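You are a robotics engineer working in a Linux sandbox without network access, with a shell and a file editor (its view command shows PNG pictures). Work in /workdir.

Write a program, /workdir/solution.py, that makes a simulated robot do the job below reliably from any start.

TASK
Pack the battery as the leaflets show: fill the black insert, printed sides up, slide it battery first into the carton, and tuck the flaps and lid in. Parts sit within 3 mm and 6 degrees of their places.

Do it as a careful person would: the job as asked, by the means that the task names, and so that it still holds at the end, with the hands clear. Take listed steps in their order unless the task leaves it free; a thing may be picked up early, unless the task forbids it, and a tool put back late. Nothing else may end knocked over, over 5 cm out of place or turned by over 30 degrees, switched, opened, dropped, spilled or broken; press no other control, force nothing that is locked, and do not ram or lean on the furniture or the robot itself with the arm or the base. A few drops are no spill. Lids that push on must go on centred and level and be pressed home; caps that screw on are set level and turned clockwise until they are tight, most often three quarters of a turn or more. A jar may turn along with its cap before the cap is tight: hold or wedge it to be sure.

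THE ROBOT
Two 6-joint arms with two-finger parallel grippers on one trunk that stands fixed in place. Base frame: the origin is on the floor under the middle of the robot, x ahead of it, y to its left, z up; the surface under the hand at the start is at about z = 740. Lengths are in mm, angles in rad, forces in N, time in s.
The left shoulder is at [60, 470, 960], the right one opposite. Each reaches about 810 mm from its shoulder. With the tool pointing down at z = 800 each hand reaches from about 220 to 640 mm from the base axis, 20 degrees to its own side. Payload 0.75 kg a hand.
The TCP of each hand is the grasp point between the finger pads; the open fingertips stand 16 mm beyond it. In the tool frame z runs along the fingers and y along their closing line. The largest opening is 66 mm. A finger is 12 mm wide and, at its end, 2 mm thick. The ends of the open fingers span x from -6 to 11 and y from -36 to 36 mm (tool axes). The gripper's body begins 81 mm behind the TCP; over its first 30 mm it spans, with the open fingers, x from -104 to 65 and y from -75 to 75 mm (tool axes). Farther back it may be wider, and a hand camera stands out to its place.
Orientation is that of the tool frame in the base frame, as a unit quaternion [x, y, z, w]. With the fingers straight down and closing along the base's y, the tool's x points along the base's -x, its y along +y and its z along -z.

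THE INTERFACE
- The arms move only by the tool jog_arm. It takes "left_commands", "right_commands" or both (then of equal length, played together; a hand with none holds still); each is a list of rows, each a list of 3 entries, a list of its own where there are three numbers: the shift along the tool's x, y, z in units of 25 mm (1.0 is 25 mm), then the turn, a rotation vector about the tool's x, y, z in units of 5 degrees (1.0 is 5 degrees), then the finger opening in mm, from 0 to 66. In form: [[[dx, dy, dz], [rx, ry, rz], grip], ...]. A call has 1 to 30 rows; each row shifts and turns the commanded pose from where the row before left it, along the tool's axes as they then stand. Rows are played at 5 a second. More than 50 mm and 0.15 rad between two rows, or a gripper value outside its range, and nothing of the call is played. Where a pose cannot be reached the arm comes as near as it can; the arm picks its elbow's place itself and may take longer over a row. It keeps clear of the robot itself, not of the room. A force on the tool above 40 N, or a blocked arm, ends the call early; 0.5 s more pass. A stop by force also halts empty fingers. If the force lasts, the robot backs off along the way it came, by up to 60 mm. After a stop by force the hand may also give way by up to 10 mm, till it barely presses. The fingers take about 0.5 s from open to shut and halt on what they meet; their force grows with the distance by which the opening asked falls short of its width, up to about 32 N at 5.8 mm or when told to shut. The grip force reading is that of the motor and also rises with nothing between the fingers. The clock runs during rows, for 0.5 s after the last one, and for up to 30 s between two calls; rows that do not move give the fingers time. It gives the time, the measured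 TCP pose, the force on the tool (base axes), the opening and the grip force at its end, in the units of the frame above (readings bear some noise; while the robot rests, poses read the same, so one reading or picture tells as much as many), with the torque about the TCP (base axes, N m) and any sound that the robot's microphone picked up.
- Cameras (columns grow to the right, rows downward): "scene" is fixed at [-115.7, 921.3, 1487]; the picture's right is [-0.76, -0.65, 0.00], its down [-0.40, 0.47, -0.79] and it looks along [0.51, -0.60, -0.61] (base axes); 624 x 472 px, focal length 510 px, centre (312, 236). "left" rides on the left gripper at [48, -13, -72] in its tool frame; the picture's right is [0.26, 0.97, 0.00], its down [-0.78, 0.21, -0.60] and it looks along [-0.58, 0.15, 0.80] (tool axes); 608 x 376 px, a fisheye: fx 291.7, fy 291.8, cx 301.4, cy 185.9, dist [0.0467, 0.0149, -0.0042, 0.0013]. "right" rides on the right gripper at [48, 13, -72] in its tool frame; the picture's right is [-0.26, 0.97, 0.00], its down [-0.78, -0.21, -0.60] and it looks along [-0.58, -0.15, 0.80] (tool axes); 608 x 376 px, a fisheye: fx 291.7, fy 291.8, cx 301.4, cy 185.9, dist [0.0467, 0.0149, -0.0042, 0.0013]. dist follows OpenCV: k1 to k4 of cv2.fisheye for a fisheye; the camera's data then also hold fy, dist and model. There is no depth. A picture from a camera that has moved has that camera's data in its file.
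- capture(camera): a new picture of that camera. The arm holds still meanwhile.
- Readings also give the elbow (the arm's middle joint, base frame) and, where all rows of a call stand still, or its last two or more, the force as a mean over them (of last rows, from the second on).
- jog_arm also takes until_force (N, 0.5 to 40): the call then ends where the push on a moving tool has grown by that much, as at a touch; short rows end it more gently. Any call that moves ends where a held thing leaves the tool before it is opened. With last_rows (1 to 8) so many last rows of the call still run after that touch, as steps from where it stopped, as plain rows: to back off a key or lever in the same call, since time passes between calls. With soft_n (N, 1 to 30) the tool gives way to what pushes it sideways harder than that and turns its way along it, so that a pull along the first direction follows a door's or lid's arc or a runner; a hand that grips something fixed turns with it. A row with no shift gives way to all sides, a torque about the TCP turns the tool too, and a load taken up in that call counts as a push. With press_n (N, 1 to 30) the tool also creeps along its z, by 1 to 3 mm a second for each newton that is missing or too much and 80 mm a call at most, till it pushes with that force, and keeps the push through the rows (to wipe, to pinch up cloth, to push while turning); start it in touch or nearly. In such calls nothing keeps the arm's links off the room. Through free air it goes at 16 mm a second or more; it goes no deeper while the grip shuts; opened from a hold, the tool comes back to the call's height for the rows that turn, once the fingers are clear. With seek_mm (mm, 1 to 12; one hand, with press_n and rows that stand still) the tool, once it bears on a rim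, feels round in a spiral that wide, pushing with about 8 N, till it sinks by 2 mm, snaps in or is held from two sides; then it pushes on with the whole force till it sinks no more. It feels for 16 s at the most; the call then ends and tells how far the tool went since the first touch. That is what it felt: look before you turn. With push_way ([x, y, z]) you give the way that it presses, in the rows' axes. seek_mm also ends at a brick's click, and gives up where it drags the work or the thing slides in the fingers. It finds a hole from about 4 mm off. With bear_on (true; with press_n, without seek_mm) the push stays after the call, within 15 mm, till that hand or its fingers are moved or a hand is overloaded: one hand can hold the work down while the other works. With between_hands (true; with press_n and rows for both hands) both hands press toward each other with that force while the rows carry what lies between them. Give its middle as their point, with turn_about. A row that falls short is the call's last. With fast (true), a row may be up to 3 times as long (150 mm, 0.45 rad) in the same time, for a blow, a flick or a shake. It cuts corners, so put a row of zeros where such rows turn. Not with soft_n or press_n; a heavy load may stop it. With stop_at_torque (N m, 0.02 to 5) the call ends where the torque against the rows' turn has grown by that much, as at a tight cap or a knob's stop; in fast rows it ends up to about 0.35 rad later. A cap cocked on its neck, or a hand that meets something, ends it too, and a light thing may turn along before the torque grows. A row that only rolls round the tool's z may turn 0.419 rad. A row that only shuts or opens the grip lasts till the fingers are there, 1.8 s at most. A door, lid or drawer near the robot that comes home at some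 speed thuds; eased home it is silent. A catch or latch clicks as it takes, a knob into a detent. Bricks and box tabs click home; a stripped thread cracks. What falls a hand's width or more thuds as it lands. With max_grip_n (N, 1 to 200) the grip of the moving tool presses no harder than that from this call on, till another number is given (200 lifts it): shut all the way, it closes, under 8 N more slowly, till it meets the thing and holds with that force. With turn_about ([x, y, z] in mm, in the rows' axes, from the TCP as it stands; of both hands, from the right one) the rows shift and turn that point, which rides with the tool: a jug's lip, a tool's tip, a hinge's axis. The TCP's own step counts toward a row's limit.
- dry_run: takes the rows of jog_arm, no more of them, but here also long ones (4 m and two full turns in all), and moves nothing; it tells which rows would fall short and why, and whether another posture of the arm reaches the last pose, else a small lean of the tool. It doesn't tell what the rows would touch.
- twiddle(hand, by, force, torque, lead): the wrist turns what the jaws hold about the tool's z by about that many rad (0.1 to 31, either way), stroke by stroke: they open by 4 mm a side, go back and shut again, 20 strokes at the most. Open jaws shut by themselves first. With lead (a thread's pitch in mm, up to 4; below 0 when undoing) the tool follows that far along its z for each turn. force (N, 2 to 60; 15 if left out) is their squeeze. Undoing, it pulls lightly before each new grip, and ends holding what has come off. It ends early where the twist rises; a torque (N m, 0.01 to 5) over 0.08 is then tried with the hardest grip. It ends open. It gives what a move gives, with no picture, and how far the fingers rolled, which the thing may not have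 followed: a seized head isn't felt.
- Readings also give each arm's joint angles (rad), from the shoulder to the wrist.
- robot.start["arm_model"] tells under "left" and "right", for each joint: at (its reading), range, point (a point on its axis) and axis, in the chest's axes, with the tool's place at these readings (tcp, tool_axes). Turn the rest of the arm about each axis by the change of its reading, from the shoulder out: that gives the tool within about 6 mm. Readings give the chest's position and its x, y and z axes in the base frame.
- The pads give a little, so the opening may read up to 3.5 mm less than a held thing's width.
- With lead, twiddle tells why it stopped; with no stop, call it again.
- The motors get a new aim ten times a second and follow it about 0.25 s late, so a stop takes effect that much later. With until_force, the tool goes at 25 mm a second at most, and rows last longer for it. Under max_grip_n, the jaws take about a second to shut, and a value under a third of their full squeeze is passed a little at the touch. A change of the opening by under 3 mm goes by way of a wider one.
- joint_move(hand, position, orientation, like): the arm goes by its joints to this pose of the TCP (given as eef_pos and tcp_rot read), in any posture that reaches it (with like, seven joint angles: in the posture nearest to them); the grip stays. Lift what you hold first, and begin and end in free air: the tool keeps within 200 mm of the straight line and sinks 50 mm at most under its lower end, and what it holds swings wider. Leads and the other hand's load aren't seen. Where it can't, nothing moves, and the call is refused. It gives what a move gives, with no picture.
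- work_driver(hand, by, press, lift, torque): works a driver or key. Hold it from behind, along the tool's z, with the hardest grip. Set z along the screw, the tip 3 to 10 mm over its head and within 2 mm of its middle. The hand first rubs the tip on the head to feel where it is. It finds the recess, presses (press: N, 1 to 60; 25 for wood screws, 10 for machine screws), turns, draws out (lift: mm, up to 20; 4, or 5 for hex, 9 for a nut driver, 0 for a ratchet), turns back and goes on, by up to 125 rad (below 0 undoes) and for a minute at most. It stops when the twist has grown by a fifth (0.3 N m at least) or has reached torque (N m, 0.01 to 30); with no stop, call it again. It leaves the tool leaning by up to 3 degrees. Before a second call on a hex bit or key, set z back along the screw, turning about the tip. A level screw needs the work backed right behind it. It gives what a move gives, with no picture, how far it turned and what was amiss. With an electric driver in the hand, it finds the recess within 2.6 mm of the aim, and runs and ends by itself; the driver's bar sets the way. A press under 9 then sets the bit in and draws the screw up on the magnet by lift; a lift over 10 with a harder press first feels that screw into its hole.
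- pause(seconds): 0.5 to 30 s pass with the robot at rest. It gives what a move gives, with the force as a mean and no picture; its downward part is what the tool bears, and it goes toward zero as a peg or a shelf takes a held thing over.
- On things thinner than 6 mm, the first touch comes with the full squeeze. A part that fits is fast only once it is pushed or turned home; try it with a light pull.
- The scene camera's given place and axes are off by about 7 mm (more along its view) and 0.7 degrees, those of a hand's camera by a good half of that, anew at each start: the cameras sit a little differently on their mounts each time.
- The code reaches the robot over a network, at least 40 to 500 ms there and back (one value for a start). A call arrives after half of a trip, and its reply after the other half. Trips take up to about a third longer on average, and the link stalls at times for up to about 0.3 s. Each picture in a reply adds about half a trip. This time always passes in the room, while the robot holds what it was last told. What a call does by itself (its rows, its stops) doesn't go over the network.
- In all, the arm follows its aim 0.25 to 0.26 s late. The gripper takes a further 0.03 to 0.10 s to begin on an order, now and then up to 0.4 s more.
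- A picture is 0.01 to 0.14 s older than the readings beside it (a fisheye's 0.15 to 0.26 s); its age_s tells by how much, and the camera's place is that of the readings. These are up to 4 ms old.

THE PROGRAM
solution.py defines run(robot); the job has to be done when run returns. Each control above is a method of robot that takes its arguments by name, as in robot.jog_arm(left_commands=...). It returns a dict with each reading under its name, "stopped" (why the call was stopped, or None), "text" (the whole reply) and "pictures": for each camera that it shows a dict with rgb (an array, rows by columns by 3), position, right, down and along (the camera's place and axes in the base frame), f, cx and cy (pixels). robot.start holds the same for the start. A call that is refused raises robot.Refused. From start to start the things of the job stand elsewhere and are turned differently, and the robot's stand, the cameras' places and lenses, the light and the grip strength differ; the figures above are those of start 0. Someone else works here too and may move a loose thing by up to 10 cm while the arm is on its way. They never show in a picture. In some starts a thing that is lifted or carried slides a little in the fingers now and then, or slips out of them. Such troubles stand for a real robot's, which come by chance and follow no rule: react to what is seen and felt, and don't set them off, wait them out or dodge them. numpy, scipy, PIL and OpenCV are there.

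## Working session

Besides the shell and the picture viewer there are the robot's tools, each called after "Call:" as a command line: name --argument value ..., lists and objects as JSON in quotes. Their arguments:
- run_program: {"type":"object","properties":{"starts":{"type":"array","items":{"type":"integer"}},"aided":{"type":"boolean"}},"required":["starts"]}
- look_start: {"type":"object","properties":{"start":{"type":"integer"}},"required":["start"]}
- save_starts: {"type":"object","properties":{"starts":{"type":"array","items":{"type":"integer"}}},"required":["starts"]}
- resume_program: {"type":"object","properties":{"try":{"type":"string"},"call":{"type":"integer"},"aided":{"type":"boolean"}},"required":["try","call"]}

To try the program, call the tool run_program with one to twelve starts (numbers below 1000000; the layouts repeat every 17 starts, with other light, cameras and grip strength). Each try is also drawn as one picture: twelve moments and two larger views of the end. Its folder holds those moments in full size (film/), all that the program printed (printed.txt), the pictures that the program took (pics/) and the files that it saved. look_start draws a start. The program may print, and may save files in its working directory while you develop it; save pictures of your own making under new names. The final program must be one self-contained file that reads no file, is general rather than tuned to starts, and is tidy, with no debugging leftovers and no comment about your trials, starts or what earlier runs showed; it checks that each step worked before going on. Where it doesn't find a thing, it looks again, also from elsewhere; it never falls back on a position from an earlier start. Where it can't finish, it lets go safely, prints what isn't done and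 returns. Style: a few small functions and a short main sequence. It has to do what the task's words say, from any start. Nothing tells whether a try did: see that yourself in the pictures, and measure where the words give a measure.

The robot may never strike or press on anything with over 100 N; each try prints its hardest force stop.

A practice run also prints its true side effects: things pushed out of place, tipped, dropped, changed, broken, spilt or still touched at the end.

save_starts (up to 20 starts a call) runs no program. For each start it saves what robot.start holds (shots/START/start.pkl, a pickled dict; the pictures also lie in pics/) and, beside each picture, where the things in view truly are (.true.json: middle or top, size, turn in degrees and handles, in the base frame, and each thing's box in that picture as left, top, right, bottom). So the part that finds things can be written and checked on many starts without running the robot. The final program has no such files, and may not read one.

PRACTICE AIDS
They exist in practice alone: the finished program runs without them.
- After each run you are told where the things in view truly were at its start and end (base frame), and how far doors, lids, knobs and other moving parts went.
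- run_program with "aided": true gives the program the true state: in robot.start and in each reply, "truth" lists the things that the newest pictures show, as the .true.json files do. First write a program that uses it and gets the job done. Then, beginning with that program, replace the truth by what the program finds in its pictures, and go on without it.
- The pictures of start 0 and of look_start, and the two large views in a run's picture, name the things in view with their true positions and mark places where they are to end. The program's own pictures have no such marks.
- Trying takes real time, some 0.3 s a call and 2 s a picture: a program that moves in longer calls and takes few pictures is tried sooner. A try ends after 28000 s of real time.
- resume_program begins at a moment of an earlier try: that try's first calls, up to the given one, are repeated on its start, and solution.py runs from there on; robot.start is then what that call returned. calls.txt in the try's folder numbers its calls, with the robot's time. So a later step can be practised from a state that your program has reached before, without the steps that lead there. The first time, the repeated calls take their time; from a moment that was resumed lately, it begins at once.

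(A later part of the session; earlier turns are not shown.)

```bash
cd /workdir && cat dev/x6.py dev/y6.py dev/y7.py | cut -c1-220; for r in $(grep -l "lid" runs/0[0-4]*/printed.txt | tail -12); do echo == $r; grep lid $r | tail -8 | cut -c1-200; done
```

```text
def ang(robot, tag):
    T = robot.capture(camera='scene')['truth'] + robot.capture(camera='left')['truth']
    f = lambda n: sorted({(t['pivot'][0], t['now']) for t in T if t['name'] == n})
    _print(tag, 'flaps', [a for _, a in f('dust flap')], 'lid', [a for _, a in f('carton lid')], 'tongue', [a for _, a in f('tuck tongue')], LAST['r'].get('left_wrist_force'))
@guarded
def run(robot):
    cell, = restore(robot)
    arm, finger = cell.left, pose(roll=38) @ pose(0, 29, 0)
    ang(robot, 'start')
    arm.grip = 58
    sight_carton(cell, pose(0, -40, 35) @ finger)
    at = mouth(cell.carton)
    def go(*P, step=4):
        arm.move(*[at @ pose(0, y, z) @ finger for y, z in P], step=step, free=False)
        ang(robot, str(P[-1]) + ' ' + str((inv(at) @ arm.pose @ inv(finger))[1:3, 3]))
    arm.move(at @ pose(0, -40, -8) @ finger, step=8)
    for p in ((-26, -7), (-25, 0), (-23, 7), (-19, 13), (-14, 15), (-11, 13), (-9, 11)): go(p)
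    go((-27, 14)); go((-27, -5))
    for p in ((-14, -4), (-13, 1), (-11.5, 5), (-9.5, 7.5), (-7.5, 9), (-5, 10), (7, 10)): go(p)
    go((-18, 10))
    robot.pause(seconds=20); ang(robot, 'after 20 s')
    go((7, 10)); robot.pause(seconds=30); go((-18, 10), step=1)
    go((7, 16)); go((-18, 16))
    arm.move(at @ pose(0, -22, 35) @ finger, step=8)
    arm.grip = 66
    for y in (-150, 100):
        h = pose(400, cell.rest.pose[1, 3] + 250 + y, 960, yaw=180, pitch=-20)
        if arm.slack(h) > 0: cell.travel(arm, h); cell.look(arm)
@guarded
def run(robot):
    c, parts = restore(robot); carton = c.carton
    L = c.left; M = sight_carton(c, pose(0, -15, 45, pitch=25, yaw=-90))
    def say(t, T=np.eye(4)): print(t, (inv(M) @ L.pose @ inv(T))[:3, 3], angles(), LAST['r'].get('left_wrist_force'))
    H = pose(pitch=20, yaw=-90) @ pose(4.8, 0, 0)
    L.fingers(0)
    for s in (1, -1):
        L.move(M @ pose(s * 68, -9, 35) @ H); c.track(c.look(L), carton); M = mouth(carton)
        L.move(M @ pose(s * 68, -9, 8) @ H, step=6)
        L.move(*[M @ pose(s * x, y, 8) @ H for x, y in ((58, -9), (50, -8), (44, -5), (43, 0), (43, 3))], step=5, free=False)
        c.look(L); say('held', H)
        L.move(M @ pose(s * 38, -20, 10) @ H, M @ pose(s * 10, -20, 45) @ H, step=8); c.look(L); say('off', H)
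    L.fingers(40); H = pose(roll=45) @ pose(0, 20, 0)
    L.move(M @ pose(0, -42, 35) @ H); print(c.track(c.look(L), carton)); M = mouth(carton)
    checkpoint('flaps', c, carton)
    def go(*P): L.move(*[M @ pose(0, y, z) @ H for y, z in P], step=4, free=False)
    L.move(M @ pose(0, -42, -8) @ H)
    go((-26, -7), (-25, 0), (-23, 7), (-19, 13), (-14, 15), (-11, 13), (-9, 11)); say('bent', H)
    go((-26, 14), (-26, -5)); c.look(L); say('back', H)
    checkpoint('bent', c, carton)
    for p in ((-14, -4), (-13, 1), (-11.5, 5), (-9.5, 7.5), (-7.5, 9), (-5, 10), (4, 10)):
        go(p); say('shut', H)
    go((-12, 10)); say('off', H)
    robot.pause(seconds=10); say('later', H)
    L.move(M @ pose(0, -15, 45, pitch=25, yaw=-90)); c.look(L); say('end')
@guarded
def run(robot):
    c, parts = restore(robot); carton = c.carton; start_insert(c); push_home(c); checkpoint("home", c, parts)
    L = c.left; M = sight_carton(c, pose(0, -15, 45, pitch=25, yaw=-90))
    def say(t, T=np.eye(4)): print(t, (inv(M) @ L.pose @ inv(T))[:3, 3], angles(), LAST['r'].get('left_wrist_force'))
    H = pose(pitch=20, yaw=-90) @ pose(4.8, 0, 0)
    L.fingers(0)
    for s in (1, -1):
        L.move(M @ pose(s * 68, -9, 35) @ H); c.track(c.look(L), carton); M = mouth(carton)
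        L.move(M @ pose(s * 68, -9, 8) @ H, step=6)
        L.move(*[M @ pose(s * x, y, 8) @ H for x, y in ((58, -9), (50, -8), (44, -5), (43, 0), (43, 3))], step=5, free=False)
        c.look(L); say('held', H)
        L.move(M @ pose(s * 38, -20, 10) @ H, M @ pose(s * 10, -20, 45) @ H, step=8); c.look(L); say('off', H)
    L.fingers(40); H = pose(roll=45) @ pose(0, 20, 0)
    L.move(M @ pose(0, -42, 35) @ H); print(c.track(c.look(L), carton)); M = mouth(carton)
    checkpoint('flaps', c, carton)
    def go(*P): L.move(*[M @ pose(0, y, z) @ H for y, z in P], step=4, free=False)
    L.move(M @ pose(0, -42, -8) @ H)
    go((-26, -7), (-25, 0), (-23, 7), (-19, 13), (-14, 15), (-11, 13), (-9, 11)); say('bent', H)
    go((-26, 14), (-26, -5)); c.look(L); say('back', H)
    checkpoint('bent', c, carton)
    for p in ((-14, -4), (-13, 1), (-11.5, 5), (-9.5, 7.5), (-7.5, 9), (-5, 10), (4, 10)):
        go(p); say('shut', H)
    go((-12, 10)); say('off', H)
    robot.pause(seconds=10); say('later', H)
    L.move(M @ pose(0, -15, 45, pitch=25, yaw=-90)); c.look(L); say('end')
== runs/011_start5/printed.txt
lid [ -1.18 -13.27  10.38] flaps 15 15 lid 58 tongue -25 [7.9, -9.2, -4.3]
lid [ -0.8  -12.29  11.9 ] flaps 12 12 lid 52 tongue -25 [7.2, -8.6, -4.0]
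lid [-1.31 -8.96 13.3 ] flaps 3 3 lid 40 tongue -25 [6.6, -9.5, -3.1]
lid [ 0.38 -7.61 14.39] flaps -0 -0 lid 35 tongue -24 [5.8, -8.9, -2.1]
lid [ 0.13 -6.99 14.63] flaps -0 -0 lid 32 tongue -23 [6.8, -9.3, 3.5]
lid [ 0.14 -6.54 15.58] flaps -0 -0 lid 28 tongue -22 [-2.7, -3.0, 6.6]
lid [ -0.27 -19.9   14.05] flaps 25 25 lid 62 tongue -19 [-8.3, 6.7, 1.9]
later [ -0.27 -19.9   14.05] flaps 25 25 lid 62 tongue -19 [-5.0, 4.3, 2.2]
== runs/012_start5/printed.txt
lid [-8.66  8.22] flaps 4 4 lid 39 tongue -24 [-6.9, -6.5]
lid [-5.73 10.13] flaps 0 0 lid 22 tongue -20 [-8.0, -5.7]
lid [-3.6   9.54] flaps 5 5 lid 11 tongue -19 [-5.4, -5.0]
lid [-1.81  9.82] flaps 2 2 lid -0 tongue -19 [-7.2, -5.9]
lid [-1.38  9.49] flaps 2 2 lid -0 tongue -19 [-9.1, -5.2]
lid [-1.49 11.07] flaps 2 2 lid -0 tongue -19 [-10.5, -5.5]
lid [-20.59  10.5 ] flaps 10 10 lid 23 tongue -19 [6.8, 2.1]
later [-20.59  10.5 ] flaps 10 10 lid 23 tongue -19 [4.0, 2.0]
== runs/013_start5/printed.txt
off 1 [-11.78   9.75] flaps 10 10 lid 22 tongue -19 [7.5, 3.5]
shut [-1.73  9.81] flaps 2 2 lid -0 tongue -19 [-5.8, -4.9]
off 1 [-11.04   9.4 ] flaps 10 10 lid 23 tongue -19 [6.8, 3.8]
shut [-1.57  9.58] flaps 2 2 lid -0 tongue -19 [-9.0, -5.1]
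off 2 [-12.71   8.88] flaps 10 10 lid 23 tongue -19 [7.1, 3.1]
shut [-1.56  9.55] flaps 2 2 lid -0 tongue -19 [-9.3, -5.6]
off 4 [-11.54   9.72] flaps 10 10 lid 22 tongue -20 [7.8, 2.4]
later [-11.54   9.72] flaps 10 10 lid 22 tongue -20 [1.4, 1.8]
== runs/028_start0/printed.txt
shut [ -0.81 -11.65   4.4 ] flaps 15 lid 55 tongue -24 [-0.3, 0.0, -1.5]
shut [ 0.4  -9.82  6.83] flaps 9 lid 44 tongue -23 [-0.1, -1.0, -0.9]
shut [-0.21 -8.09  8.96] flaps 4 lid 32 tongue -22 [-0.7, -0.5, -1.1]
shut [-0.39 -5.79  9.61] flaps 9 lid 20 tongue -20 [0.9, -1.9, -1.2]
shut [-0.47 -1.15  9.75] flaps 2 lid -0 tongue -7 [1.6, -5.2, -1.5]
off [ -0.87 -11.     9.4 ] flaps 6 lid 11 tongue -7 [-2.5, 3.4, 0.7]
later [ -0.87 -11.     9.4 ] flaps 6 lid 11 tongue -7 [-0.4, 1.0, -1.1]
end [  1.12 -14.9   46.4 ] flaps  lid 11 tongue -7 None
== runs/030_start5/printed.txt
#180 Trying again: the lid is not tucked in
#191 Trying again: the lid is not tucked in
== runs/032_start13/printed.txt
#302 Trying again: the lid is not tucked in
#369 Not done: tuck lid (row 8 (left hand): the force on the tool passed its limit at 45 N (the readings are from after the stop))
== runs/032_start14/printed.txt
#276 Not done: tuck lid (the carton is not where it was)
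== runs/034_start3/printed.txt
slid 9 [ 1.06  0.29  2.11  0.16 -0.18 -0.16] insert [319.0, 157.0, 780.0] y-90.0 t1 z[773.0, 788.0] carton [320.0, 340.0, 780.0] y180.0 t0 z[770.0, 790.0]
slid 45 [-2.29 -0.1   3.18  0.24  0.05 -0.09] insert [319.0, 197.0, 782.0] y-90.0 t1 z[774.0, 789.0] carton [320.0, 340.0, 780.0] y180.0 t0 z[770.0, 791.0]
slid 88 [-0.28 -0.21  1.82 -0.05 -0.05  0.12] insert [318.0, 237.0, 780.0] y-90.0 t1 z[772.0, 788.0] carton [320.0, 340.0, 780.0] y180.0 t0 z[770.0, 790.0]
== runs/036_start4/printed.txt
#332 Trying again: the lid is not tucked in
#371 Not done: tuck lid (row 10 (left hand): the force on the tool passed its limit at 40 N (the readings are from after the stop))
== runs/046_start17/printed.txt
#221 Trying again: the lid is not tucked in
== runs/046_start18/printed.txt
#445 Trying again: the lid is not tucked in
== runs/046_start19/printed.txt
#262 Trying again: the lid is not tucked in
#274 Trying again: the lid is not tucked in
#286 Trying again: the lid is not tucked in
```

```bash
cd /workdir && cat src/d_vision.py; python3 build.py final; wc solution.py; awk 'length>130' solution.py | wc -l; awk '{print length}' solution.py | sort -n | tail -5; python3 -m pyflakes solution.py 2>&1 | head
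```

```text
# ---------------------------------------------------------------- seeing

class View:
    """A picture of a hand's camera, with the parts that the fingers hide."""

    def __init__(self, arm, picture):
        self.arm, self.lens = arm, picture
        self.rgb = cv2.GaussianBlur(picture["rgb"].astype(np.float32), (0, 0), .7)
        self.layers = np.dstack([self.rgb, tones(self.rgb)[..., 1]]).astype(np.float32)
        self.light = cv2.GaussianBlur(255 * (picture["rgb"] / 255) ** 2.2, (0, 0), .7).astype(np.float32)
        self.clear = np.zeros(self.rgb.shape[:2], np.uint8)
        self.clear[4:-4, 4:-4] = 1

    @property
    def pose(self):
        return self.arm.pose @ self.arm.camera

    def pixels(self, T, points):
        """Where points show that are given in a frame T, which is given in the camera's."""
        points, lens = apply(T, points), self.lens
        out = np.hypot(points[..., 0], points[..., 1]) + 1e-9
        angle = np.arctan2(out, points[..., 2])
        bent = angle * np.polyval([*lens["dist"][::-1], 1], angle**2)
        return points[..., :2] * (bent / out)[..., None] * [lens["f"], lens["fy"]] + [lens["cx"], lens["cy"]]

    def hide(self, T, corners):
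        points = np.array([a + share * (b - a) for a in corners for b in corners for share in (0, .25, .5)])
        hull = cv2.convexHull(self.pixels(T, points).astype(np.int32))
        cv2.fillConvexPoly(self.clear, hull, 0)
        cv2.polylines(self.clear, [hull], True, 0, 7)

    def sample(self, image, pixels):
        pixels = pixels.astype(np.float32)
        return cv2.remap(image, pixels[..., 0], pixels[..., 1], cv2.INTER_LINEAR)

    def colours(self, frame, points):
        """The colours at points that are given in a frame."""
        return self.sample(self.rgb, self.pixels(inv(self.pose) @ frame, points))

    def feel_edges(self, T, edges, radius):
        """Search across each edge point: gives its pixel, its normal, the way to the edge, and whether it shows."""
        points, along, contrast, facing = np.split(edges, [3, 6, 10], axis=1)
        at = self.pixels(T, points)
        normal = (self.pixels(T, points + .1 * along) - at)[:, ::-1] * [-1, 1]
        normal /= norm(normal, axis=1, keepdims=True)
        steps = np.arange(-radius - 1, radius + 1.1, .5)
        line = at[:, None] + steps[:, None] * normal[:, None]
        clear = self.sample(self.clear, line)
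        layers, light = (np.gradient(self.sample(image, line), .5, axis=1) * clear[..., None] for image in (self.layers, self.light))
        slope, fine = (layers * contrast[:, None]).sum(2), (light * contrast[:, None, :3]).sum(2)
        by_hue = contrast[:, 3] > 0
        slope[by_hue] += (layers[by_hue] @ BRIGHTER / 2).clip(0)
        fine[by_hue] = norm(layers[by_hue, :, :3], axis=2)
        best = (np.minimum(slope, .3 + .1 * slope) * (1 - .4 * (steps / radius)**2)).argmax(1)
        way, peak = steps[best], slope[np.arange(len(at)), best]
        for _ in range(3):
            weight = fine.clip(0)**2 * np.exp(-(steps - way[:, None])**2 / 3) + 1e-9
            way = weight @ steps / weight.sum(1)
        glare = (self.sample(self.rgb, line).min((1, 2)) > 245) & (contrast.sum(1) < 0)
        shows = (((inv(T)[:3, 3] - points) * facing).sum(1) > 0) & (clear[:, len(steps) // 2] > 0) & ~glare
        return at, normal, np.where(peak > .06, way, 99), shows

    def descend(self, T, edges, doubt, radius, twist):
        """Fit a pose to the edges within so many pixels: gives the motion to it and how well that is known."""
        for radius in [*np.geomspace(radius, 2, 6).round(), 2]:
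            at, normal, way, shows = self.feel_edges(T @ motion(twist), edges, radius)
            slopes = np.array([((self.pixels(T @ motion(twist + step), edges[:, :3]) - at) * normal).sum(1) * 100
                               for step in np.eye(6) / 100]).T
            step = np.zeros(6)
            for spread in np.geomspace(radius / 2, max(radius / 6, .6), 6):
                weight = shows / (1 + ((way - slopes @ step) / spread)**2)**2 / max(1, spread)**2
                known = slopes.T @ (slopes * weight[:, None])
                step = np.linalg.solve(known + inv(doubt), slopes.T @ (weight * way) - inv(doubt) @ twist)
            twist = twist + step
        return twist, known

    def align(self, T, edges, doubt, reach, least, start=np.zeros(6)):
        """The best fit from a start and from `reach` mm around it, a near one first: its agreement, its motion, and what it tells."""
        fits, expected = [], min(least, self.feel_edges(T @ motion(start), edges, 2)[3].sum())
        for x, y, share in ((0, 0, .1), (0, 0, 1), (0, 0, .4), (1, 0, .7), (-1, 0, .7), (0, 1, .7), (0, -1, .7)):
            radius = 2 + share * reach * 290 / norm(T[:3, 3])
            twist, known = self.descend(T, edges, doubt, radius, start + [x * reach, y * reach, 0, 0, 0, 0])
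            fits.append((self.agreement(T @ motion(twist), edges, max(expected, least / 2)) - norm((twist - start)[:3]) / 80, twist, known))
            if fits[-1][0] > .9:
                break
        _, twist, known = max(fits, key=lambda fit: fit[0])
        return self.agreement(T @ motion(twist), edges, least), twist, known

    def agreement(self, T, edges, least=1):
        """The share of the edge points in view, so many at the least, that the picture bears out along and across."""
        near = max(1, 160 / norm(T[:3, 3]))
        *_, way, shows = self.feel_edges(T, edges, round(2 * near))
        met, along = shows & (abs(way) < 1.3 * near), abs(edges[:, 3]) > .7
        return min(met.sum() / max(shows.sum(), least), *[(met[some].sum() + 8) / (shows[some].sum() + 8) for some in (along, ~along)])

    def share(self, T, shape, margin=0):
        """How much of a thing's top, and of a margin around it, is in clear view."""
        top = (grid(3, 1 / 6) + [0, 0, 1]) * (shape.size + [2 * margin, 2 * margin, 0])
        return self.sample(self.clear, self.pixels(T, top)).mean()

    def candidates(self, shape, middle, reach, count=6):
        """The poses within reach of a place at which the picture, seen from above, is most like the shape's drawing."""
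        scale = max(shape.size) / 32
        half = int(max(np.hypot(box[1], box[3]) for box, _ in shape.drawing) / scale) + 2
        span, yaws = int(reach / scale), np.arange(0, 360, 6)
        pixels = self.pixels(inv(self.pose) @ pose(*middle + [0, 0, shape.size[2]]), grid(half + span, scale))
        image, clear = tones(self.sample(self.rgb, pixels)), self.sample(self.clear, pixels)[..., None]
        scores = np.array([likeness(image, clear, shape, apply(pose(yaw=-yaw), grid(half, scale))) for yaw in yaws])
        found = []
        while scores.max() > .4 and len(found) < count:
            turn, row, column = np.unravel_index(scores.argmax(), scores.shape)
            found.append(pose(*middle + grid(span, scale)[row, column], yaw=yaws[turn]))
            scores[abs((yaws - yaws[turn] + 180) % 360 - 180) < 120, max(row - 8, 0):row + 9, max(column - 8, 0):column + 9] = 0
        return found


def grid(half, scale):
    steps = np.arange(-half, half + 1) * scale
    return np.dstack([*np.meshgrid(steps, steps), np.zeros((len(steps), len(steps)))])


def tones(rgb):
    """Brightness and two hues, of which a shadow changes only the first."""
    return np.log(np.add(rgb, 15) / 115) @ np.array([[1 / 3, -1.5, 1], [1 / 3, 3, 0], [1 / 3, -1.5, -1]])


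def likeness(image, clear, shape, points):
    """The correlation of a shape's drawing with an image at each place, over the image's clear parts."""
    def total(a, b):
        return fftconvolve(a.astype(np.float32), b[::-1, ::-1].astype(np.float32), "valid", axes=(0, 1))

    def spread(squares, sums):
        return (squares - sums**2 / count).sum(2).clip(0) + .002 * count[..., 0]

    paint, inside = np.zeros(points.shape), np.zeros((*points.shape[:2], 1))
    for box, colour in shape.drawing:
        paint[within(points, box)], inside[within(points, box)] = tones(colour), 1
    image, count = image * clear, total(clear, inside).clip(0) + 1
    seen, drawn = total(image, inside), total(clear, paint)
    shared = (total(image, paint) - seen * drawn / count).sum(2) * np.sqrt(count[..., 0] / inside.sum())
    return shared / np.sqrt(spread(total(image**2, inside), seen) * spread(total(clear, paint**2), drawn))


LEVEL = np.diag([15, 15, .5, .15, .15, 8]) ** 2     # the doubt about a thing that lies flat at a known height
ASTRAY = np.diag([15, 15, 8, 8, 8, 8]) ** 2         # about one that fell or was moved
TIPPED = np.diag([5, 2, 2, .4, 4, 1.5]) ** 2        # and about the insert as it hangs out of the carton


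class Thing:
    """A thing of the job. Its `home` is where it last lay flat, a part's `seat` its place in the insert."""

    def __init__(self, shape, place, seat=None):
        self.shape, self.pose, self.home, self.seat = shape, place, place, seat
        self.doubt, self.lost, self.seated, self.grips_tried = LEVEL, False, False, []

    def correct(self, change):
        self.pose = self.pose @ motion(change)


class Belief:
    """A Kalman filter over the arms' joint offsets and the poses of the things that lie still."""

    def __init__(self, arms):
        """At first the hands may be turned by some degrees from their readings, but shifted by little."""
        self.members, self.doubt = [], np.zeros((0, 0))
        for arm in arms:
            usual = shoulder(arm.side) @ pose(420, 0, -150)
            shift = jacobian(arm.side, joints(arm.side, usual), usual @ TCP)[:3]
            self.forget(arm, inv(np.eye(6) / .06**2 + shift.T @ shift / 5**2))

    def rows(self, member):
        return np.eye(len(self.doubt))[6 * self.members.index(member):][:6]

    def forget(self, member, doubt):
        if member not in self.members:
            self.members.append(member)
            self.doubt = np.pad(self.doubt, (0, 6))
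        rows = self.rows(member)
        others = np.eye(len(self.doubt)) - rows.T @ rows
        self.doubt = others @ self.doubt @ others + rows.T @ doubt @ rows

    def age(self, arm):
        """The offsets hold less well the farther the arm has gone since its last picture."""
        rows = self.rows(arm)
        self.doubt += rows.T @ rows * (.001**2 + .00025**2 * arm.travel)
        arm.travel = 0

    def slopes(self, arm, place):
        """How a pose that the arm's camera sees hangs on its offsets; at the bare readings, so that the same view always tells the same."""
        return jacobian(arm.side, arm.q, links(arm.side, arm.q)[-1] @ inv(arm.pose) @ place) @ self.rows(arm)

    def spread(self, arm, place):
        """The doubt that the arm's offsets cast on a pose that its camera sees."""
        slopes = self.slopes(arm, place)
        return slopes @ self.doubt @ slopes.T

    def take_in(self, view, thing, twist, known, sure):
        """Correct the arm and the things by a fit. One far from what was expected counts only if it is sure."""
        link = self.rows(thing) - self.slopes(view.arm, thing.pose @ motion(twist))
        noise = inv(known + 1e-4 * np.eye(6)) + np.diag([.1, .1, .15, .08, .08, .05])**2
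        for moved in (False, True):
            weight = inv(link @ self.doubt @ link.T + noise)
            if moved or twist @ weight @ twist < 25:
                break
            if not sure:
                return False
            self.forget(thing, thing.doubt)
        gain = self.doubt @ link.T @ weight
        self.doubt = self.doubt - gain @ link @ self.doubt
        for member, change in zip(self.members, (gain @ twist).reshape(-1, 6)):
            member.correct(change)
        return True


 1300  8588 66922 solution.py
20
140
140
140
140
141
python3.13: No module named pyflakes
```

```bash
cd /workdir && cp -r src src_v9 && cp solution.py final_087.py
```

```text
(no output)
```

Call:
run_program --starts '[68,69,70,71,72,73,74,75,76,77]'

```text
start 68: the program ran to its end; ended at 518 s after 265 calls; force stops 0; side effects: none; picture: runs/087_start68/film.png
truly, at the start (base frame, mm): pocket insert middle [276.0, 124.0, 747.0], turned 93.0 degrees; replacement battery middle [418.0, 294.0, 762.0], turned -81.0 degrees; warranty booklet middle [446.0, 106.0, 761.0], turned -81.0 degrees; adhesive strip pack middle [403.0, 191.0, 761.0], turned -81.0 degrees; adhesive strip pack middle [462.0, 200.0, 761.0], turned -81.0 degrees; open battery carton middle [370.0, 490.0, 780.0], turned 180.0 degrees; dust flap middle [425.0, 382.0, 781.0], turned to 105.0 degrees (shut 0.0, open 150.0); dust flap middle [313.0, 383.0, 781.0], turned to 105.0 degrees (shut 0.0, open 150.0); tuck tongue middle [369.0, 366.0, 768.0], turned to 80.0 degrees (shut -20.0, open 90.0); carton lid middle [369.0, 381.0, 769.0], turned to 100.0 degrees (shut 0.0, open 175.0); parts rest middle [431.0, 205.0, 750.0], turned -81.0 degrees; leaflet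 middle [670.0, 57.0, 873.0], turned -90.0 degrees; white cell nest middle [525.0, -288.0, 746.0], turned -90.0 degrees
truly, at the end (base frame, mm): open battery carton middle [370.0, 490.0, 780.0], turned 180.0 degrees; tuck tongue middle [370.0, 394.0, 788.0], turned to -7.3 degrees (shut -20.0, open 90.0); carton lid middle [370.0, 388.0, 780.0], turned to 11.4 degrees (shut 0.0, open 175.0); yellow cell nest middle [525.0, -458.0, 746.0], turned -90.0 degrees; blue cell nest middle [525.0, -373.0, 746.0], turned -90.0 degrees; white cell nest middle [525.0, -288.0, 746.0], turned -90.0 degrees; parts rest middle [431.0, 205.0, 750.0], turned -81.0 degrees; long sample battery middle [675.0, -453.0, 762.0], turned 0.0 degrees; short sample battery middle [675.0, -375.0, 762.0], turned 0.0 degrees; cell rest middle [675.0, -375.0, 750.0], turned -90.0 degrees; slim sample battery middle [675.0, -297.0, 762.0], turned 0.0 degrees; leaflet middle [723.0, 527.0, 873.0], turned -95.0 degrees
truly, parts that move: dust flap turns from 0 (shut) to 150 (open) degrees: 105 at the start, 105 to 105 on the way, 105 at the end; dust flap turns from 0 (shut) to 150 (open) degrees: 105 at the start, -0 to 105 on the way, 5.7 at the end; tuck tongue turns from -20 (shut) to 90 (open) degrees: 80 at the start, -25 to 80.1 on the way, -7.3 at the end; carton lid turns from 0 (shut) to 175 (open) degrees: 100 at the start, -0 to 100.2 on the way, 11.4 at the end; dust flap turns from 0 (shut) to 150 (open) degrees: 105 at the start, 105 to 105 on the way, 105 at the end; dust flap turns from 0 (shut) to 150 (open) degrees: 105 at the start, 105 to 105 on the way, 105 at the end; dust flap turns from 0 (shut) to 150 (open) degrees: 105 at the start, 105 to 105 on the way, 105 at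 the end; dust flap turns from 0 (shut) to 150 (open) degrees: 105 at the start, 105 to 105 on the way, 105 at the end
The battery is packed.

start 69: the program ran to its end; ended at 681 s after 320 calls; force stops 0; side effects: none; picture: runs/087_start69/film.png
truly, at the start (base frame, mm): pocket insert middle [335.0, 31.0, 747.0], turned -99.0 degrees; replacement battery middle [479.0, 58.0, 762.0], turned -88.0 degrees; warranty booklet middle [487.0, -132.0, 761.0], turned -88.0 degrees; adhesive strip pack middle [453.0, -43.0, 761.0], turned -88.0 degrees; adhesive strip pack middle [513.0, -41.0, 761.0], turned -88.0 degrees; open battery carton middle [370.0, 340.0, 780.0], turned 180.0 degrees; tuck tongue middle [370.0, 216.0, 768.0], turned to 80.0 degrees (shut -20.0, open 90.0); carton lid middle [370.0, 231.0, 769.0], turned to 100.0 degrees (shut 0.0, open 175.0); dust flap middle [426.0, 232.0, 781.0], turned to 105.0 degrees (shut 0.0, open 150.0); parts rest middle [483.0, -32.0, 750.0], turned -88.0 degrees; white cell nest middle [525.0, -438.0, 746.0], turned -90.0 degrees; leaflet middle [675.0, -81.0, 873.0], turned -88.0 degrees; blue cell nest middle [525.0, -523.0, 746.0], turned -90.0 degrees; slim sample battery middle [675.0, -447.0, 762.0], turned 0.0 degrees
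truly, at the end (base frame, mm): open battery carton middle [370.0, 340.0, 780.0], turned 180.0 degrees; tuck tongue middle [370.0, 223.0, 787.0], turned to 68.9 degrees (shut -20.0, open 90.0); carton lid middle [370.0, 233.0, 776.0], turned to 52.6 degrees (shut 0.0, open 175.0); dust flap middle [415.0, 237.0, 781.0], turned to 27.6 degrees (shut 0.0, open 150.0); parts rest middle [483.0, -32.0, 750.0], turned -88.0 degrees; white cell nest middle [525.0, -438.0, 746.0], turned -90.0 degrees; blue cell nest middle [525.0, -523.0, 746.0], turned -90.0 degrees; yellow cell nest middle [525.0, -608.0, 746.0], turned -90.0 degrees; leaflet middle [736.0, 385.0, 873.0], turned -91.0 degrees; leaflet middle [675.0, -81.0, 873.0], turned -88.0 degrees; slim sample battery middle [675.0, -447.0, 762.0], turned 0.0 degrees; short sample battery middle [675.0, -525.0, 762.0], turned 0.0 degrees; cell rest middle [675.0, -525.0, 750.0], turned -90.0 degrees; long sample battery middle [675.0, -603.0, 762.0], turned 0.0 degrees
truly, parts that move: tuck tongue turns from -20 (shut) to 90 (open) degrees: 80 at the start, -17.2 to 80.1 on the way, 68.9 at the end; carton lid turns from 0 (shut) to 175 (open) degrees: 100 at the start, -0 to 100.2 on the way, 52.6 at the end; dust flap turns from 0 (shut) to 150 (open) degrees: 105 at the start, 1.7 to 105 on the way, 27.6 at the end; dust flap turns from 0 (shut) to 150 (open) degrees: 105 at the start, 1.7 to 105 on the way, 27.6 at the end; dust flap turns from 0 (shut) to 150 (open) degrees: 105 at the start, 1.7 to 105 on the way, 26.1 at the end; dust flap turns from 0 (shut) to 150 (open) degrees: 105 at the start, 105 to 105 on the way, 105 at the end; dust flap turns from 0 (shut) to 150 (open) degrees: 105 at the start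, 105 to 105 on the way, 105 at the end; dust flap turns from 0 (shut) to 150 (open) degrees: 105 at the start, -0 to 105 on the way, 28.2 at the end
Trying again: the lid is not tucked in
Trying again: the lid is not tucked in
Trying again: the lid is not tucked in
Trying again: the lid is not tucked in
Not done: tuck lid (the lid is not tucked in)

start 70: the program ran to its end; ended at 574 s after 281 calls; force stops 0; side effects: none; picture: runs/087_start70/film.png
truly, at the start (base frame, mm): pocket insert middle [345.0, -54.0, 747.0], turned 83.0 degrees; replacement battery middle [489.0, 77.0, 762.0], turned -93.0 degrees; warranty booklet middle [480.0, -113.0, 761.0], turned -93.0 degrees; adhesive strip pack middle [454.0, -22.0, 761.0], turned -93.0 degrees; adhesive strip pack middle [514.0, -25.0, 761.0], turned -93.0 degrees; open battery carton middle [370.0, 440.0, 780.0], turned 180.0 degrees; white cell nest middle [525.0, -338.0, 746.0], turned -90.0 degrees; parts rest middle [485.0, -13.0, 750.0], turned -93.0 degrees; tuck tongue middle [370.0, 316.0, 768.0], turned to 80.0 degrees (shut -20.0, open 90.0); carton lid middle [370.0, 331.0, 769.0], turned to 100.0 degrees (shut 0.0, open 175.0); blue cell nest middle [525.0, -423.0, 746.0], turned -90.0 degrees; dust flap middle [426.0, 332.0, 781.0], turned to 105.0 degrees (shut 0.0, open 150.0); slim sample battery middle [675.0, -347.0, 762.0], turned 0.0 degrees
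truly, at the end (base frame, mm): open battery carton middle [370.0, 440.0, 780.0], turned 180.0 degrees; tuck tongue middle [370.0, 344.0, 788.0], turned to -7.4 degrees (shut -20.0, open 90.0); carton lid middle [370.0, 338.0, 780.0], turned to 11.6 degrees (shut 0.0, open 175.0); leaflet middle [603.0, 482.0, 873.0], turned -97.0 degrees; blue cell nest middle [525.0, -423.0, 746.0], turned -90.0 degrees; yellow cell nest middle [525.0, -508.0, 746.0], turned -90.0 degrees; white cell nest middle [525.0, -338.0, 746.0], turned -90.0 degrees; short sample battery middle [675.0, -425.0, 762.0], turned 0.0 degrees; long sample battery middle [675.0, -503.0, 762.0], turned 0.0 degrees; slim sample battery middle [675.0, -347.0, 762.0], turned 0.0 degrees; cell rest middle [675.0, -425.0, 750.0], turned -90.0 degrees
truly, parts that move: tuck tongue turns from -20 (shut) to 90 (open) degrees: 80 at the start, -25 to 80.1 on the way, -7.4 at the end; carton lid turns from 0 (shut) to 175 (open) degrees: 100 at the start, -0 to 100.5 on the way, 11.6 at the end; dust flap turns from 0 (shut) to 150 (open) degrees: 105 at the start, 5.7 to 117.4 on the way, 5.7 at the end; dust flap turns from 0 (shut) to 150 (open) degrees: 105 at the start, -0 to 117.4 on the way, 5.7 at the end; dust flap turns from 0 (shut) to 150 (open) degrees: 105 at the start, -0 to 105 on the way, 5.7 at the end; dust flap turns from 0 (shut) to 150 (open) degrees: 105 at the start, 105 to 105 on the way, 105 at the end; dust flap turns from 0 (shut) to 150 (open) degrees: 105 at the start, 105 to 105 on the way, 105 at the end; dust flap turns from 0 (shut) to 150 (open) degrees: 117.4 at the start, 117.4 to 117.4 on the way, 117.4 at the end
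The battery is packed.

start 71: the program ran to its end; ended at 606 s after 290 calls; force stops 0; side effects: none; picture: runs/087_start71/film.png
truly, at the start (base frame, mm): pocket insert middle [255.0, 59.0, 747.0], turned -95.0 degrees; replacement battery middle [392.0, 47.0, 762.0], turned -79.0 degrees; warranty booklet middle [430.0, -139.0, 761.0], turned -79.0 degrees; adhesive strip pack middle [383.0, -57.0, 761.0], turned -79.0 degrees; adhesive strip pack middle [441.0, -45.0, 761.0], turned -79.0 degrees; open battery carton middle [320.0, 340.0, 780.0], turned 180.0 degrees; dust flap middle [376.0, 232.0, 781.0], turned to 105.0 degrees (shut 0.0, open 150.0); dust flap middle [264.0, 232.0, 781.0], turned to 105.0 degrees (shut 0.0, open 150.0); tuck tongue middle [320.0, 216.0, 768.0], turned to 80.0 degrees (shut -20.0, open 90.0); carton lid middle [320.0, 231.0, 769.0], turned to 100.0 degrees (shut 0.0, open 175.0); parts rest middle [410.0, -41.0, 750.0], turned -79.0 degrees; leaflet middle [672.0, -74.0, 873.0], turned -90.0 degrees; white cell nest middle [475.0, -438.0, 746.0], turned -90.0 degrees; blue cell nest middle [475.0, -523.0, 746.0], turned -90.0 degrees; leaflet middle [655.0, 375.0, 873.0], turned -82.0 degrees
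truly, at the end (base frame, mm): open battery carton middle [320.0, 340.0, 780.0], turned 180.0 degrees; tuck tongue middle [320.0, 244.0, 788.0], turned to -7.3 degrees (shut -20.0, open 90.0); carton lid middle [320.0, 238.0, 780.0], turned to 11.4 degrees (shut 0.0, open 175.0); white cell nest middle [475.0, -438.0, 746.0], turned -90.0 degrees; blue cell nest middle [475.0, -523.0, 746.0], turned -90.0 degrees; yellow cell nest middle [475.0, -608.0, 746.0], turned -90.0 degrees; leaflet middle [655.0, 375.0, 873.0], turned -82.0 degrees; slim sample battery middle [625.0, -447.0, 762.0], turned 0.0 degrees; short sample battery middle [625.0, -525.0, 762.0], turned 0.0 degrees; cell rest middle [625.0, -525.0, 750.0], turned -90.0 degrees; long sample battery middle [625.0, -603.0, 762.0], turned 0.0 degrees; folded red t-shirt middle [370.0, 798.0, 769.0], turned -89.0 degrees; folded grey t-shirt middle [366.0, 788.0, 749.0], turned -91.0 degrees
truly, parts that move: dust flap turns from 0 (shut) to 150 (open) degrees: 105 at the start, -0 to 105 on the way, 42.9 at the end; dust flap turns from 0 (shut) to 150 (open) degrees: 105 at the start, -0 to 105 on the way, 5.7 at the end; tuck tongue turns from -20 (shut) to 90 (open) degrees: 80 at the start, -25 to 80.1 on the way, -7.3 at the end; carton lid turns from 0 (shut) to 175 (open) degrees: 100 at the start, -0 to 100.2 on the way, 11.4 at the end; dust flap turns from 0 (shut) to 150 (open) degrees: 105 at the start, 105 to 105 on the way, 105 at the end; dust flap turns from 0 (shut) to 150 (open) degrees: 43.7 at the start, 5.7 to 43.8 on the way, 5.7 at the end; dust flap turns from 0 (shut) to 150 (open) degrees: 1.7 at the start, 1.7 to 1.7 on the way, 1.7 at the end; dust flap turns from 0 (shut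) to 150 (open) degrees: 1.7 at the start, 1.7 to 1.7 on the way, 1.7 at the end
Trying again: the strip pack does not lie in its pocket
Trying again: the strip pack does not lie in its pocket
The battery is packed.

start 72: the program ran to its end; ended at 478 s after 260 calls; force stops 0; side effects: none; picture: runs/087_start72/film.png
truly, at the start (base frame, mm): pocket insert middle [242.0, 241.0, 747.0], turned -99.0 degrees; replacement battery middle [450.0, 200.0, 762.0], turned -91.0 degrees; warranty booklet middle [447.0, 10.0, 761.0], turned -91.0 degrees; adhesive strip pack middle [419.0, 101.0, 761.0], turned -91.0 degrees; adhesive strip pack middle [479.0, 100.0, 761.0], turned -91.0 degrees; open battery carton middle [320.0, 490.0, 780.0], turned 180.0 degrees; dust flap middle [376.0, 382.0, 781.0], turned to 105.0 degrees (shut 0.0, open 150.0); carton lid middle [320.0, 381.0, 769.0], turned to 100.0 degrees (shut 0.0, open 175.0); tuck tongue middle [320.0, 366.0, 768.0], turned to 80.0 degrees (shut -20.0, open 90.0); dust flap middle [264.0, 382.0, 781.0], turned to 105.0 degrees (shut 0.0, open 150.0); parts rest middle [449.0, 110.0, 750.0], turned -91.0 degrees; leaflet middle [673.0, 528.0, 873.0], turned -101.0 degrees; leaflet middle [675.0, 69.0, 873.0], turned -90.0 degrees; white cell nest middle [475.0, -288.0, 746.0], turned -90.0 degrees
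truly, at the end (base frame, mm): open battery carton middle [320.0, 490.0, 780.0], turned 180.0 degrees; tuck tongue middle [320.0, 394.0, 788.0], turned to -7.3 degrees (shut -20.0, open 90.0); carton lid middle [320.0, 388.0, 780.0], turned to 11.4 degrees (shut 0.0, open 175.0); yellow cell nest middle [475.0, -458.0, 746.0], turned -90.0 degrees; blue cell nest middle [475.0, -373.0, 746.0], turned -90.0 degrees; white cell nest middle [475.0, -288.0, 746.0], turned -90.0 degrees; long sample battery middle [625.0, -453.0, 762.0], turned 0.0 degrees; short sample battery middle [625.0, -375.0, 762.0], turned 0.0 degrees; cell rest middle [625.0, -375.0, 750.0], turned -90.0 degrees; leaflet middle [673.0, 528.0, 873.0], turned -101.0 degrees; slim sample battery middle [625.0, -297.0, 762.0], turned 0.0 degrees; parts rest middle [449.0, 110.0, 750.0], turned -91.0 degrees
truly, parts that move: dust flap turns from 0 (shut) to 150 (open) degrees: 105 at the start, -0 to 105 on the way, 5.7 at the end; carton lid turns from 0 (shut) to 175 (open) degrees: 100 at the start, -0 to 100.3 on the way, 11.4 at the end; tuck tongue turns from -20 (shut) to 90 (open) degrees: 80 at the start, -25 to 80.1 on the way, -7.3 at the end; dust flap turns from 0 (shut) to 150 (open) degrees: 105 at the start, -0 to 105 on the way, 5.7 at the end; dust flap turns from 0 (shut) to 150 (open) degrees: 105 at the start, 105 to 105 on the way, 105 at the end; dust flap turns from 0 (shut) to 150 (open) degrees: 105 at the start, 105 to 105 on the way, 105 at the end; dust flap turns from 0 (shut) to 150 (open) degrees: 105 at the start, 105 to 105 on the way, 105 at the end; dust flap turns from 0 (shut) to 150 (open) degrees: 105 at the start, 105 to 105 on the way, 105 at the end
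The battery is packed.

start 73: the program ran to its end; ended at 452 s after 255 calls; force stops 0; side effects: none; picture: runs/087_start73/film.png
truly, at the start (base frame, mm): pocket insert middle [331.0, 127.0, 747.0], turned -102.0 degrees; replacement battery middle [490.0, 247.0, 762.0], turned -91.0 degrees; warranty booklet middle [486.0, 57.0, 761.0], turned -91.0 degrees; adhesive strip pack middle [458.0, 148.0, 761.0], turned -91.0 degrees; adhesive strip pack middle [518.0, 146.0, 761.0], turned -91.0 degrees; open battery carton middle [420.0, 440.0, 780.0], turned 180.0 degrees; dust flap middle [364.0, 332.0, 781.0], turned to 105.0 degrees (shut 0.0, open 150.0); tuck tongue middle [420.0, 316.0, 768.0], turned to 80.0 degrees (shut -20.0, open 90.0); carton lid middle [420.0, 331.0, 769.0], turned to 100.0 degrees (shut 0.0, open 175.0); dust flap middle [476.0, 332.0, 781.0], turned to 105.0 degrees (shut 0.0, open 150.0); parts rest middle [488.0, 157.0, 750.0], turned -91.0 degrees; leaflet middle [740.0, 30.0, 873.0], turned -88.0 degrees
truly, at the end (base frame, mm): open battery carton middle [420.0, 440.0, 780.0], turned 180.0 degrees; tuck tongue middle [420.0, 343.0, 788.0], turned to -7.6 degrees (shut -20.0, open 90.0); carton lid middle [420.0, 338.0, 780.0], turned to 11.8 degrees (shut 0.0, open 175.0); blue cell nest middle [575.0, -423.0, 746.0], turned -90.0 degrees; yellow cell nest middle [575.0, -508.0, 746.0], turned -90.0 degrees; white cell nest middle [575.0, -338.0, 746.0], turned -90.0 degrees; parts rest middle [488.0, 157.0, 750.0], turned -91.0 degrees; leaflet middle [728.0, 488.0, 873.0], turned -88.0 degrees
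truly, parts that move: dust flap turns from 0 (shut) to 150 (open) degrees: 105 at the start, -0 to 105 on the way, 5.8 at the end; tuck tongue turns from -20 (shut) to 90 (open) degrees: 80 at the start, -25 to 80.1 on the way, -7.6 at the end; carton lid turns from 0 (shut) to 175 (open) degrees: 100 at the start, -0 to 100.2 on the way, 11.8 at the end; dust flap turns from 0 (shut) to 150 (open) degrees: 105 at the start, 105 to 105 on the way, 105 at the end; dust flap turns from 0 (shut) to 150 (open) degrees: 105 at the start, 105 to 105 on the way, 105 at the end; dust flap turns from 0 (shut) to 150 (open) degrees: 105 at the start, 105 to 105 on the way, 105 at the end; dust flap turns from 0 (shut) to 150 (open) degrees: 105 at the start, 105 to 105 on the way, 105 at the end; dust flap turns from 0 (shut) to 150 (open) degrees: 105 at the start, 105 to 105 on the way, 105 at the end
The battery is packed.

start 74: the program ran to its end; ended at 488 s after 267 calls; force stops 0; side effects: none; picture: runs/087_start74/film.png
truly, at the start (base frame, mm): pocket insert middle [270.0, 175.0, 747.0], turned -78.0 degrees; replacement battery middle [421.0, 94.0, 762.0], turned -87.0 degrees; warranty booklet middle [429.0, -95.0, 761.0], turned -87.0 degrees; adhesive strip pack middle [395.0, -7.0, 761.0], turned -87.0 degrees; adhesive strip pack middle [455.0, -4.0, 761.0], turned -87.0 degrees; open battery carton middle [320.0, 390.0, 780.0], turned 180.0 degrees; dust flap middle [376.0, 282.0, 781.0], turned to 105.0 degrees (shut 0.0, open 150.0); tuck tongue middle [320.0, 266.0, 768.0], turned to 80.0 degrees (shut -20.0, open 90.0); carton lid middle [320.0, 281.0, 769.0], turned to 100.0 degrees (shut 0.0, open 175.0); dust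 flap middle [264.0, 282.0, 781.0], turned to 105.0 degrees (shut 0.0, open 150.0); parts rest middle [425.0, 4.0, 750.0], turned -87.0 degrees; leaflet middle [615.0, -35.0, 873.0], turned -95.0 degrees; leaflet middle [633.0, 426.0, 873.0], turned -88.0 degrees; white cell nest middle [475.0, -388.0, 746.0], turned -90.0 degrees
truly, at the end (base frame, mm): open battery carton middle [320.0, 390.0, 780.0], turned -180.0 degrees; tuck tongue middle [320.0, 294.0, 788.0], turned to -7.4 degrees (shut -20.0, open 90.0); carton lid middle [320.0, 288.0, 780.0], turned to 11.5 degrees (shut 0.0, open 175.0); white cell nest middle [475.0, -388.0, 746.0], turned -90.0 degrees; blue cell nest middle [475.0, -473.0, 746.0], turned -90.0 degrees; yellow cell nest middle [475.0, -558.0, 746.0], turned -90.0 degrees; leaflet middle [633.0, 426.0, 873.0], turned -88.0 degrees; slim sample battery middle [625.0, -397.0, 762.0], turned 0.0 degrees; short sample battery middle [625.0, -475.0, 762.0], turned 0.0 degrees; cell rest middle [625.0, -475.0, 750.0], turned -90.0 degrees; long sample battery middle [625.0, -553.0, 762.0], turned 0.0 degrees
truly, parts that move: dust flap turns from 0 (shut) to 150 (open) degrees: 105 at the start, -0 to 105 on the way, 5.7 at the end; tuck tongue turns from -20 (shut) to 90 (open) degrees: 80 at the start, -25 to 80 on the way, -7.4 at the end; carton lid turns from 0 (shut) to 175 (open) degrees: 100 at the start, -0 to 100.3 on the way, 11.5 at the end; dust flap turns from 0 (shut) to 150 (open) degrees: 105 at the start, -0 to 105 on the way, 5.7 at the end; dust flap turns from 0 (shut) to 150 (open) degrees: 105 at the start, 5.7 to 105 on the way, 5.7 at the end; dust flap turns from 0 (shut) to 150 (open) degrees: 105 at the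 start, 105 to 105 on the way, 105 at the end; dust flap turns from 0 (shut) to 150 (open) degrees: 105 at the start, 105 to 105 on the way, 105 at the end; dust flap turns from 0 (shut) to 150 (open) degrees: 105 at the start, 105 to 105 on the way, 105 at the end
The battery is packed.

start 75: the program ran to its end; ended at 612 s after 313 calls; force stops 0; side effects: none; picture: runs/087_start75/film.png
truly, at the start (base frame, mm): pocket insert middle [237.0, 213.0, 747.0], turned -111.0 degrees; replacement battery middle [449.0, 155.0, 762.0], turned -88.0 degrees; warranty booklet middle [457.0, -35.0, 761.0], turned -88.0 degrees; adhesive strip pack middle [423.0, 53.0, 761.0], turned -88.0 degrees; adhesive strip pack middle [483.0, 56.0, 761.0], turned -88.0 degrees; open battery carton middle [320.0, 490.0, 780.0], turned 180.0 degrees; dust flap middle [376.0, 382.0, 781.0], turned to 105.0 degrees (shut 0.0, open 150.0); leaflet middle [549.0, 523.0, 873.0], turned -97.0 degrees; tuck tongue middle [320.0, 366.0, 768.0], turned to 80.0 degrees (shut -20.0, open 90.0); carton lid middle [320.0, 381.0, 769.0], turned to 100.0 degrees (shut 0.0, open 175.0); dust flap middle [264.0, 382.0, 781.0], turned to 105.0 degrees (shut 0.0, open 150.0); parts rest middle [452.0, 65.0, 750.0], turned -88.0 degrees; leaflet middle [656.0, 64.0, 873.0], turned -86.0 degrees; white cell nest middle [475.0, -288.0, 746.0], turned -90.0 degrees
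truly, at the end (base frame, mm): open battery carton middle [320.0, 490.0, 780.0], turned 180.0 degrees; tuck tongue middle [320.0, 394.0, 788.0], turned to -7.6 degrees (shut -20.0, open 90.0); carton lid middle [320.0, 388.0, 780.0], turned to 11.8 degrees (shut 0.0, open 175.0); leaflet middle [549.0, 523.0, 873.0], turned -97.0 degrees; yellow cell nest middle [475.0, -458.0, 746.0], turned -90.0 degrees; blue cell nest middle [475.0, -373.0, 746.0], turned -90.0 degrees; white cell nest middle [475.0, -288.0, 746.0], turned -90.0 degrees; long sample battery middle [625.0, -453.0, 762.0], turned 0.0 degrees; short sample battery middle [625.0, -375.0, 762.0], turned 0.0 degrees; cell rest middle [625.0, -375.0, 750.0], turned -90.0 degrees; slim sample battery middle [625.0, -297.0, 762.0], turned 0.0 degrees
truly, parts that move: dust flap turns from 0 (shut) to 150 (open) degrees: 105 at the start, -0 to 105 on the way, 5.8 at the end; tuck tongue turns from -20 (shut) to 90 (open) degrees: 80 at the start, -25 to 80 on the way, -7.6 at the end; carton lid turns from 0 (shut) to 175 (open) degrees: 100 at the start, -0 to 100.4 on the way, 11.8 at the end; dust flap turns from 0 (shut) to 150 (open) degrees: 105 at the start, 105 to 105 on the way, 105 at the end; dust flap turns from 0 (shut) to 150 (open) degrees: 105 at the start, 5.8 to 105 on the way, 5.8 at the end; dust flap turns from 0 (shut) to 150 (open) degrees: 105 at the start, 105 to 105 on the way, 105 at the end; dust flap turns from 0 (shut) to 150 (open) degrees: 105 at the start, 105 to 105 on the way, 105 at the end; dust flap turns from 0 (shut) to 150 (open) degrees: 105 at the start, -0 to 105 on the way, 5.8 at the end
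Trying again: the strip pack does not lie in its pocket
Trying again: the strip pack had to be nudged
The battery is packed.

start 76: the program ran to its end; ended at 577 s after 288 calls; force stops 0; side effects: none; picture: runs/087_start76/film.png
truly, at the start (base frame, mm): pocket insert middle [302.0, 167.0, 747.0], turned -88.0 degrees; replacement battery middle [444.0, 164.0, 762.0], turned -84.0 degrees; warranty booklet middle [463.0, -25.0, 761.0], turned -84.0 degrees; adhesive strip pack middle [424.0, 61.0, 761.0], turned -84.0 degrees; adhesive strip pack middle [484.0, 68.0, 761.0], turned -84.0 degrees; open battery carton middle [370.0, 490.0, 780.0], turned 180.0 degrees; parts rest middle [453.0, 74.0, 750.0], turned -84.0 degrees; tuck tongue middle [370.0, 366.0, 768.0], turned to 80.0 degrees (shut -20.0, open 90.0); dust flap middle [426.0, 382.0, 781.0], turned to 105.0 degrees (shut 0.0, open 150.0); carton lid middle [370.0, 381.0, 769.0], turned to 100.0 degrees (shut 0.0, open 175.0); white cell nest middle [525.0, -288.0, 746.0], turned -90.0 degrees; leaflet middle [704.0, 69.0, 873.0], turned -93.0 degrees; blue cell nest middle [525.0, -373.0, 746.0], turned -90.0 degrees
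truly, at the end (base frame, mm): open battery carton middle [369.0, 490.0, 780.0], turned 180.0 degrees; tuck tongue middle [369.0, 393.0, 788.0], turned to -7.5 degrees (shut -20.0, open 90.0); carton lid middle [369.0, 388.0, 780.0], turned to 11.7 degrees (shut 0.0, open 175.0); yellow cell nest middle [525.0, -458.0, 746.0], turned -90.0 degrees; blue cell nest middle [525.0, -373.0, 746.0], turned -90.0 degrees; white cell nest middle [525.0, -288.0, 746.0], turned -90.0 degrees; leaflet middle [646.0, 530.0, 873.0], turned -86.0 degrees; long sample battery middle [675.0, -453.0, 762.0], turned 0.0 degrees; short sample battery middle [675.0, -375.0, 762.0], turned 0.0 degrees; cell rest middle [675.0, -375.0, 750.0], turned -90.0 degrees; slim sample battery middle [675.0, -297.0, 762.0], turned 0.0 degrees
truly, parts that move: tuck tongue turns from -20 (shut) to 90 (open) degrees: 80 at the start, -25 to 80.1 on the way, -7.5 at the end; dust flap turns from 0 (shut) to 150 (open) degrees: 105 at the start, 5.8 to 105 on the way, 5.8 at the end; carton lid turns from 0 (shut) to 175 (open) degrees: 100 at the start, -0 to 100.4 on the way, 11.7 at the end; dust flap turns from 0 (shut) to 150 (open) degrees: 105 at the start, 105 to 105 on the way, 105 at the end; dust flap turns from 0 (shut) to 150 (open) degrees: 105 at the start, 1.7 to 105 on the way, 5.8 at the end; dust flap turns from 0 (shut) to 150 (open) degrees: 105 at the start, -0 to 105 on the way, 5.8 at the end; dust flap turns from 0 (shut) to 150 (open) degrees: 105 at the start, -0 to 105 on the way, 37.6 at the end; dust flap turns from 0 (shut) to 150 (open) degrees: 105 at the start, 105 to 105 on the way, 105 at the end
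Trying again: the arm was stopped: stopped in row 6 (left hand): the held thing left the tool; the commanded pose is now the measured one
Trying again: the arm was stopped: stopped in row 5 (right hand): the held thing left the tool; the commanded pose is now the measured one
The battery is packed.

start 77: the program ran to its end; ended at 544 s after 285 calls; force stops 0; side effects: none; picture: runs/087_start77/film.png
truly, at the start (base frame, mm): pocket insert middle [248.0, -57.0, 747.0], turned -103.0 degrees; replacement battery middle [434.0, 79.0, 762.0], turned -95.0 degrees; warranty booklet middle [417.0, -110.0, 761.0], turned -95.0 degrees; adhesive strip pack middle [395.0, -18.0, 761.0], turned -95.0 degrees; adhesive strip pack middle [455.0, -23.0, 761.0], turned -95.0 degrees; open battery carton middle [320.0, 340.0, 780.0], turned 180.0 degrees; tuck tongue middle [320.0, 216.0, 768.0], turned to 80.0 degrees (shut -20.0, open 90.0); carton lid middle [320.0, 231.0, 769.0], turned to 100.0 degrees (shut 0.0, open 175.0); dust flap middle [376.0, 232.0, 781.0], turned to 105.0 degrees (shut 0.0, open 150.0); parts rest middle [426.0, -10.0, 750.0], turned -95.0 degrees; white cell nest middle [475.0, -438.0, 746.0], turned -90.0 degrees; leaflet middle [650.0, -89.0, 873.0], turned -89.0 degrees; blue cell nest middle [475.0, -523.0, 746.0], turned -90.0 degrees
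truly, at the end (base frame, mm): open battery carton middle [319.0, 340.0, 780.0], turned 180.0 degrees; tuck tongue middle [319.0, 243.0, 788.0], turned to -7.6 degrees (shut -20.0, open 90.0); white cell nest middle [475.0, -438.0, 746.0], turned -90.0 degrees; carton lid middle [319.0, 238.0, 780.0], turned to 11.8 degrees (shut 0.0, open 175.0); blue cell nest middle [475.0, -523.0, 746.0], turned -90.0 degrees; yellow cell nest middle [475.0, -608.0, 746.0], turned -90.0 degrees; leaflet middle [629.0, 370.0, 873.0], turned -90.0 degrees; slim sample battery middle [625.0, -447.0, 762.0], turned 0.0 degrees; short sample battery middle [625.0, -525.0, 762.0], turned 0.0 degrees; cell rest middle [625.0, -525.0, 750.0], turned -90.0 degrees; long sample battery middle [625.0, -603.0, 762.0], turned 0.0 degrees
truly, parts that move: tuck tongue turns from -20 (shut) to 90 (open) degrees: 80 at the start, -25 to 80 on the way, -7.6 at the end; carton lid turns from 0 (shut) to 175 (open) degrees: 100 at the start, -0 to 100.5 on the way, 11.8 at the end; dust flap turns from 0 (shut) to 150 (open) degrees: 105 at the start, 105 to 105 on the way, 105 at the end; dust flap turns from 0 (shut) to 150 (open) degrees: 105 at the start, 105 to 105 on the way, 105 at the end; dust flap turns from 0 (shut) to 150 (open) degrees: 105 at the start, -0 to 105 on the way, 5.8 at the end; dust flap turns from 0 (shut) to 150 (open) degrees: 105 at the start, -0 to 105 on the way, 5.8 at the end; dust flap turns from 0 (shut) to 150 (open) degrees: 105 at the start, 105 to 105 on the way, 105 at the end
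The battery is packed.
```

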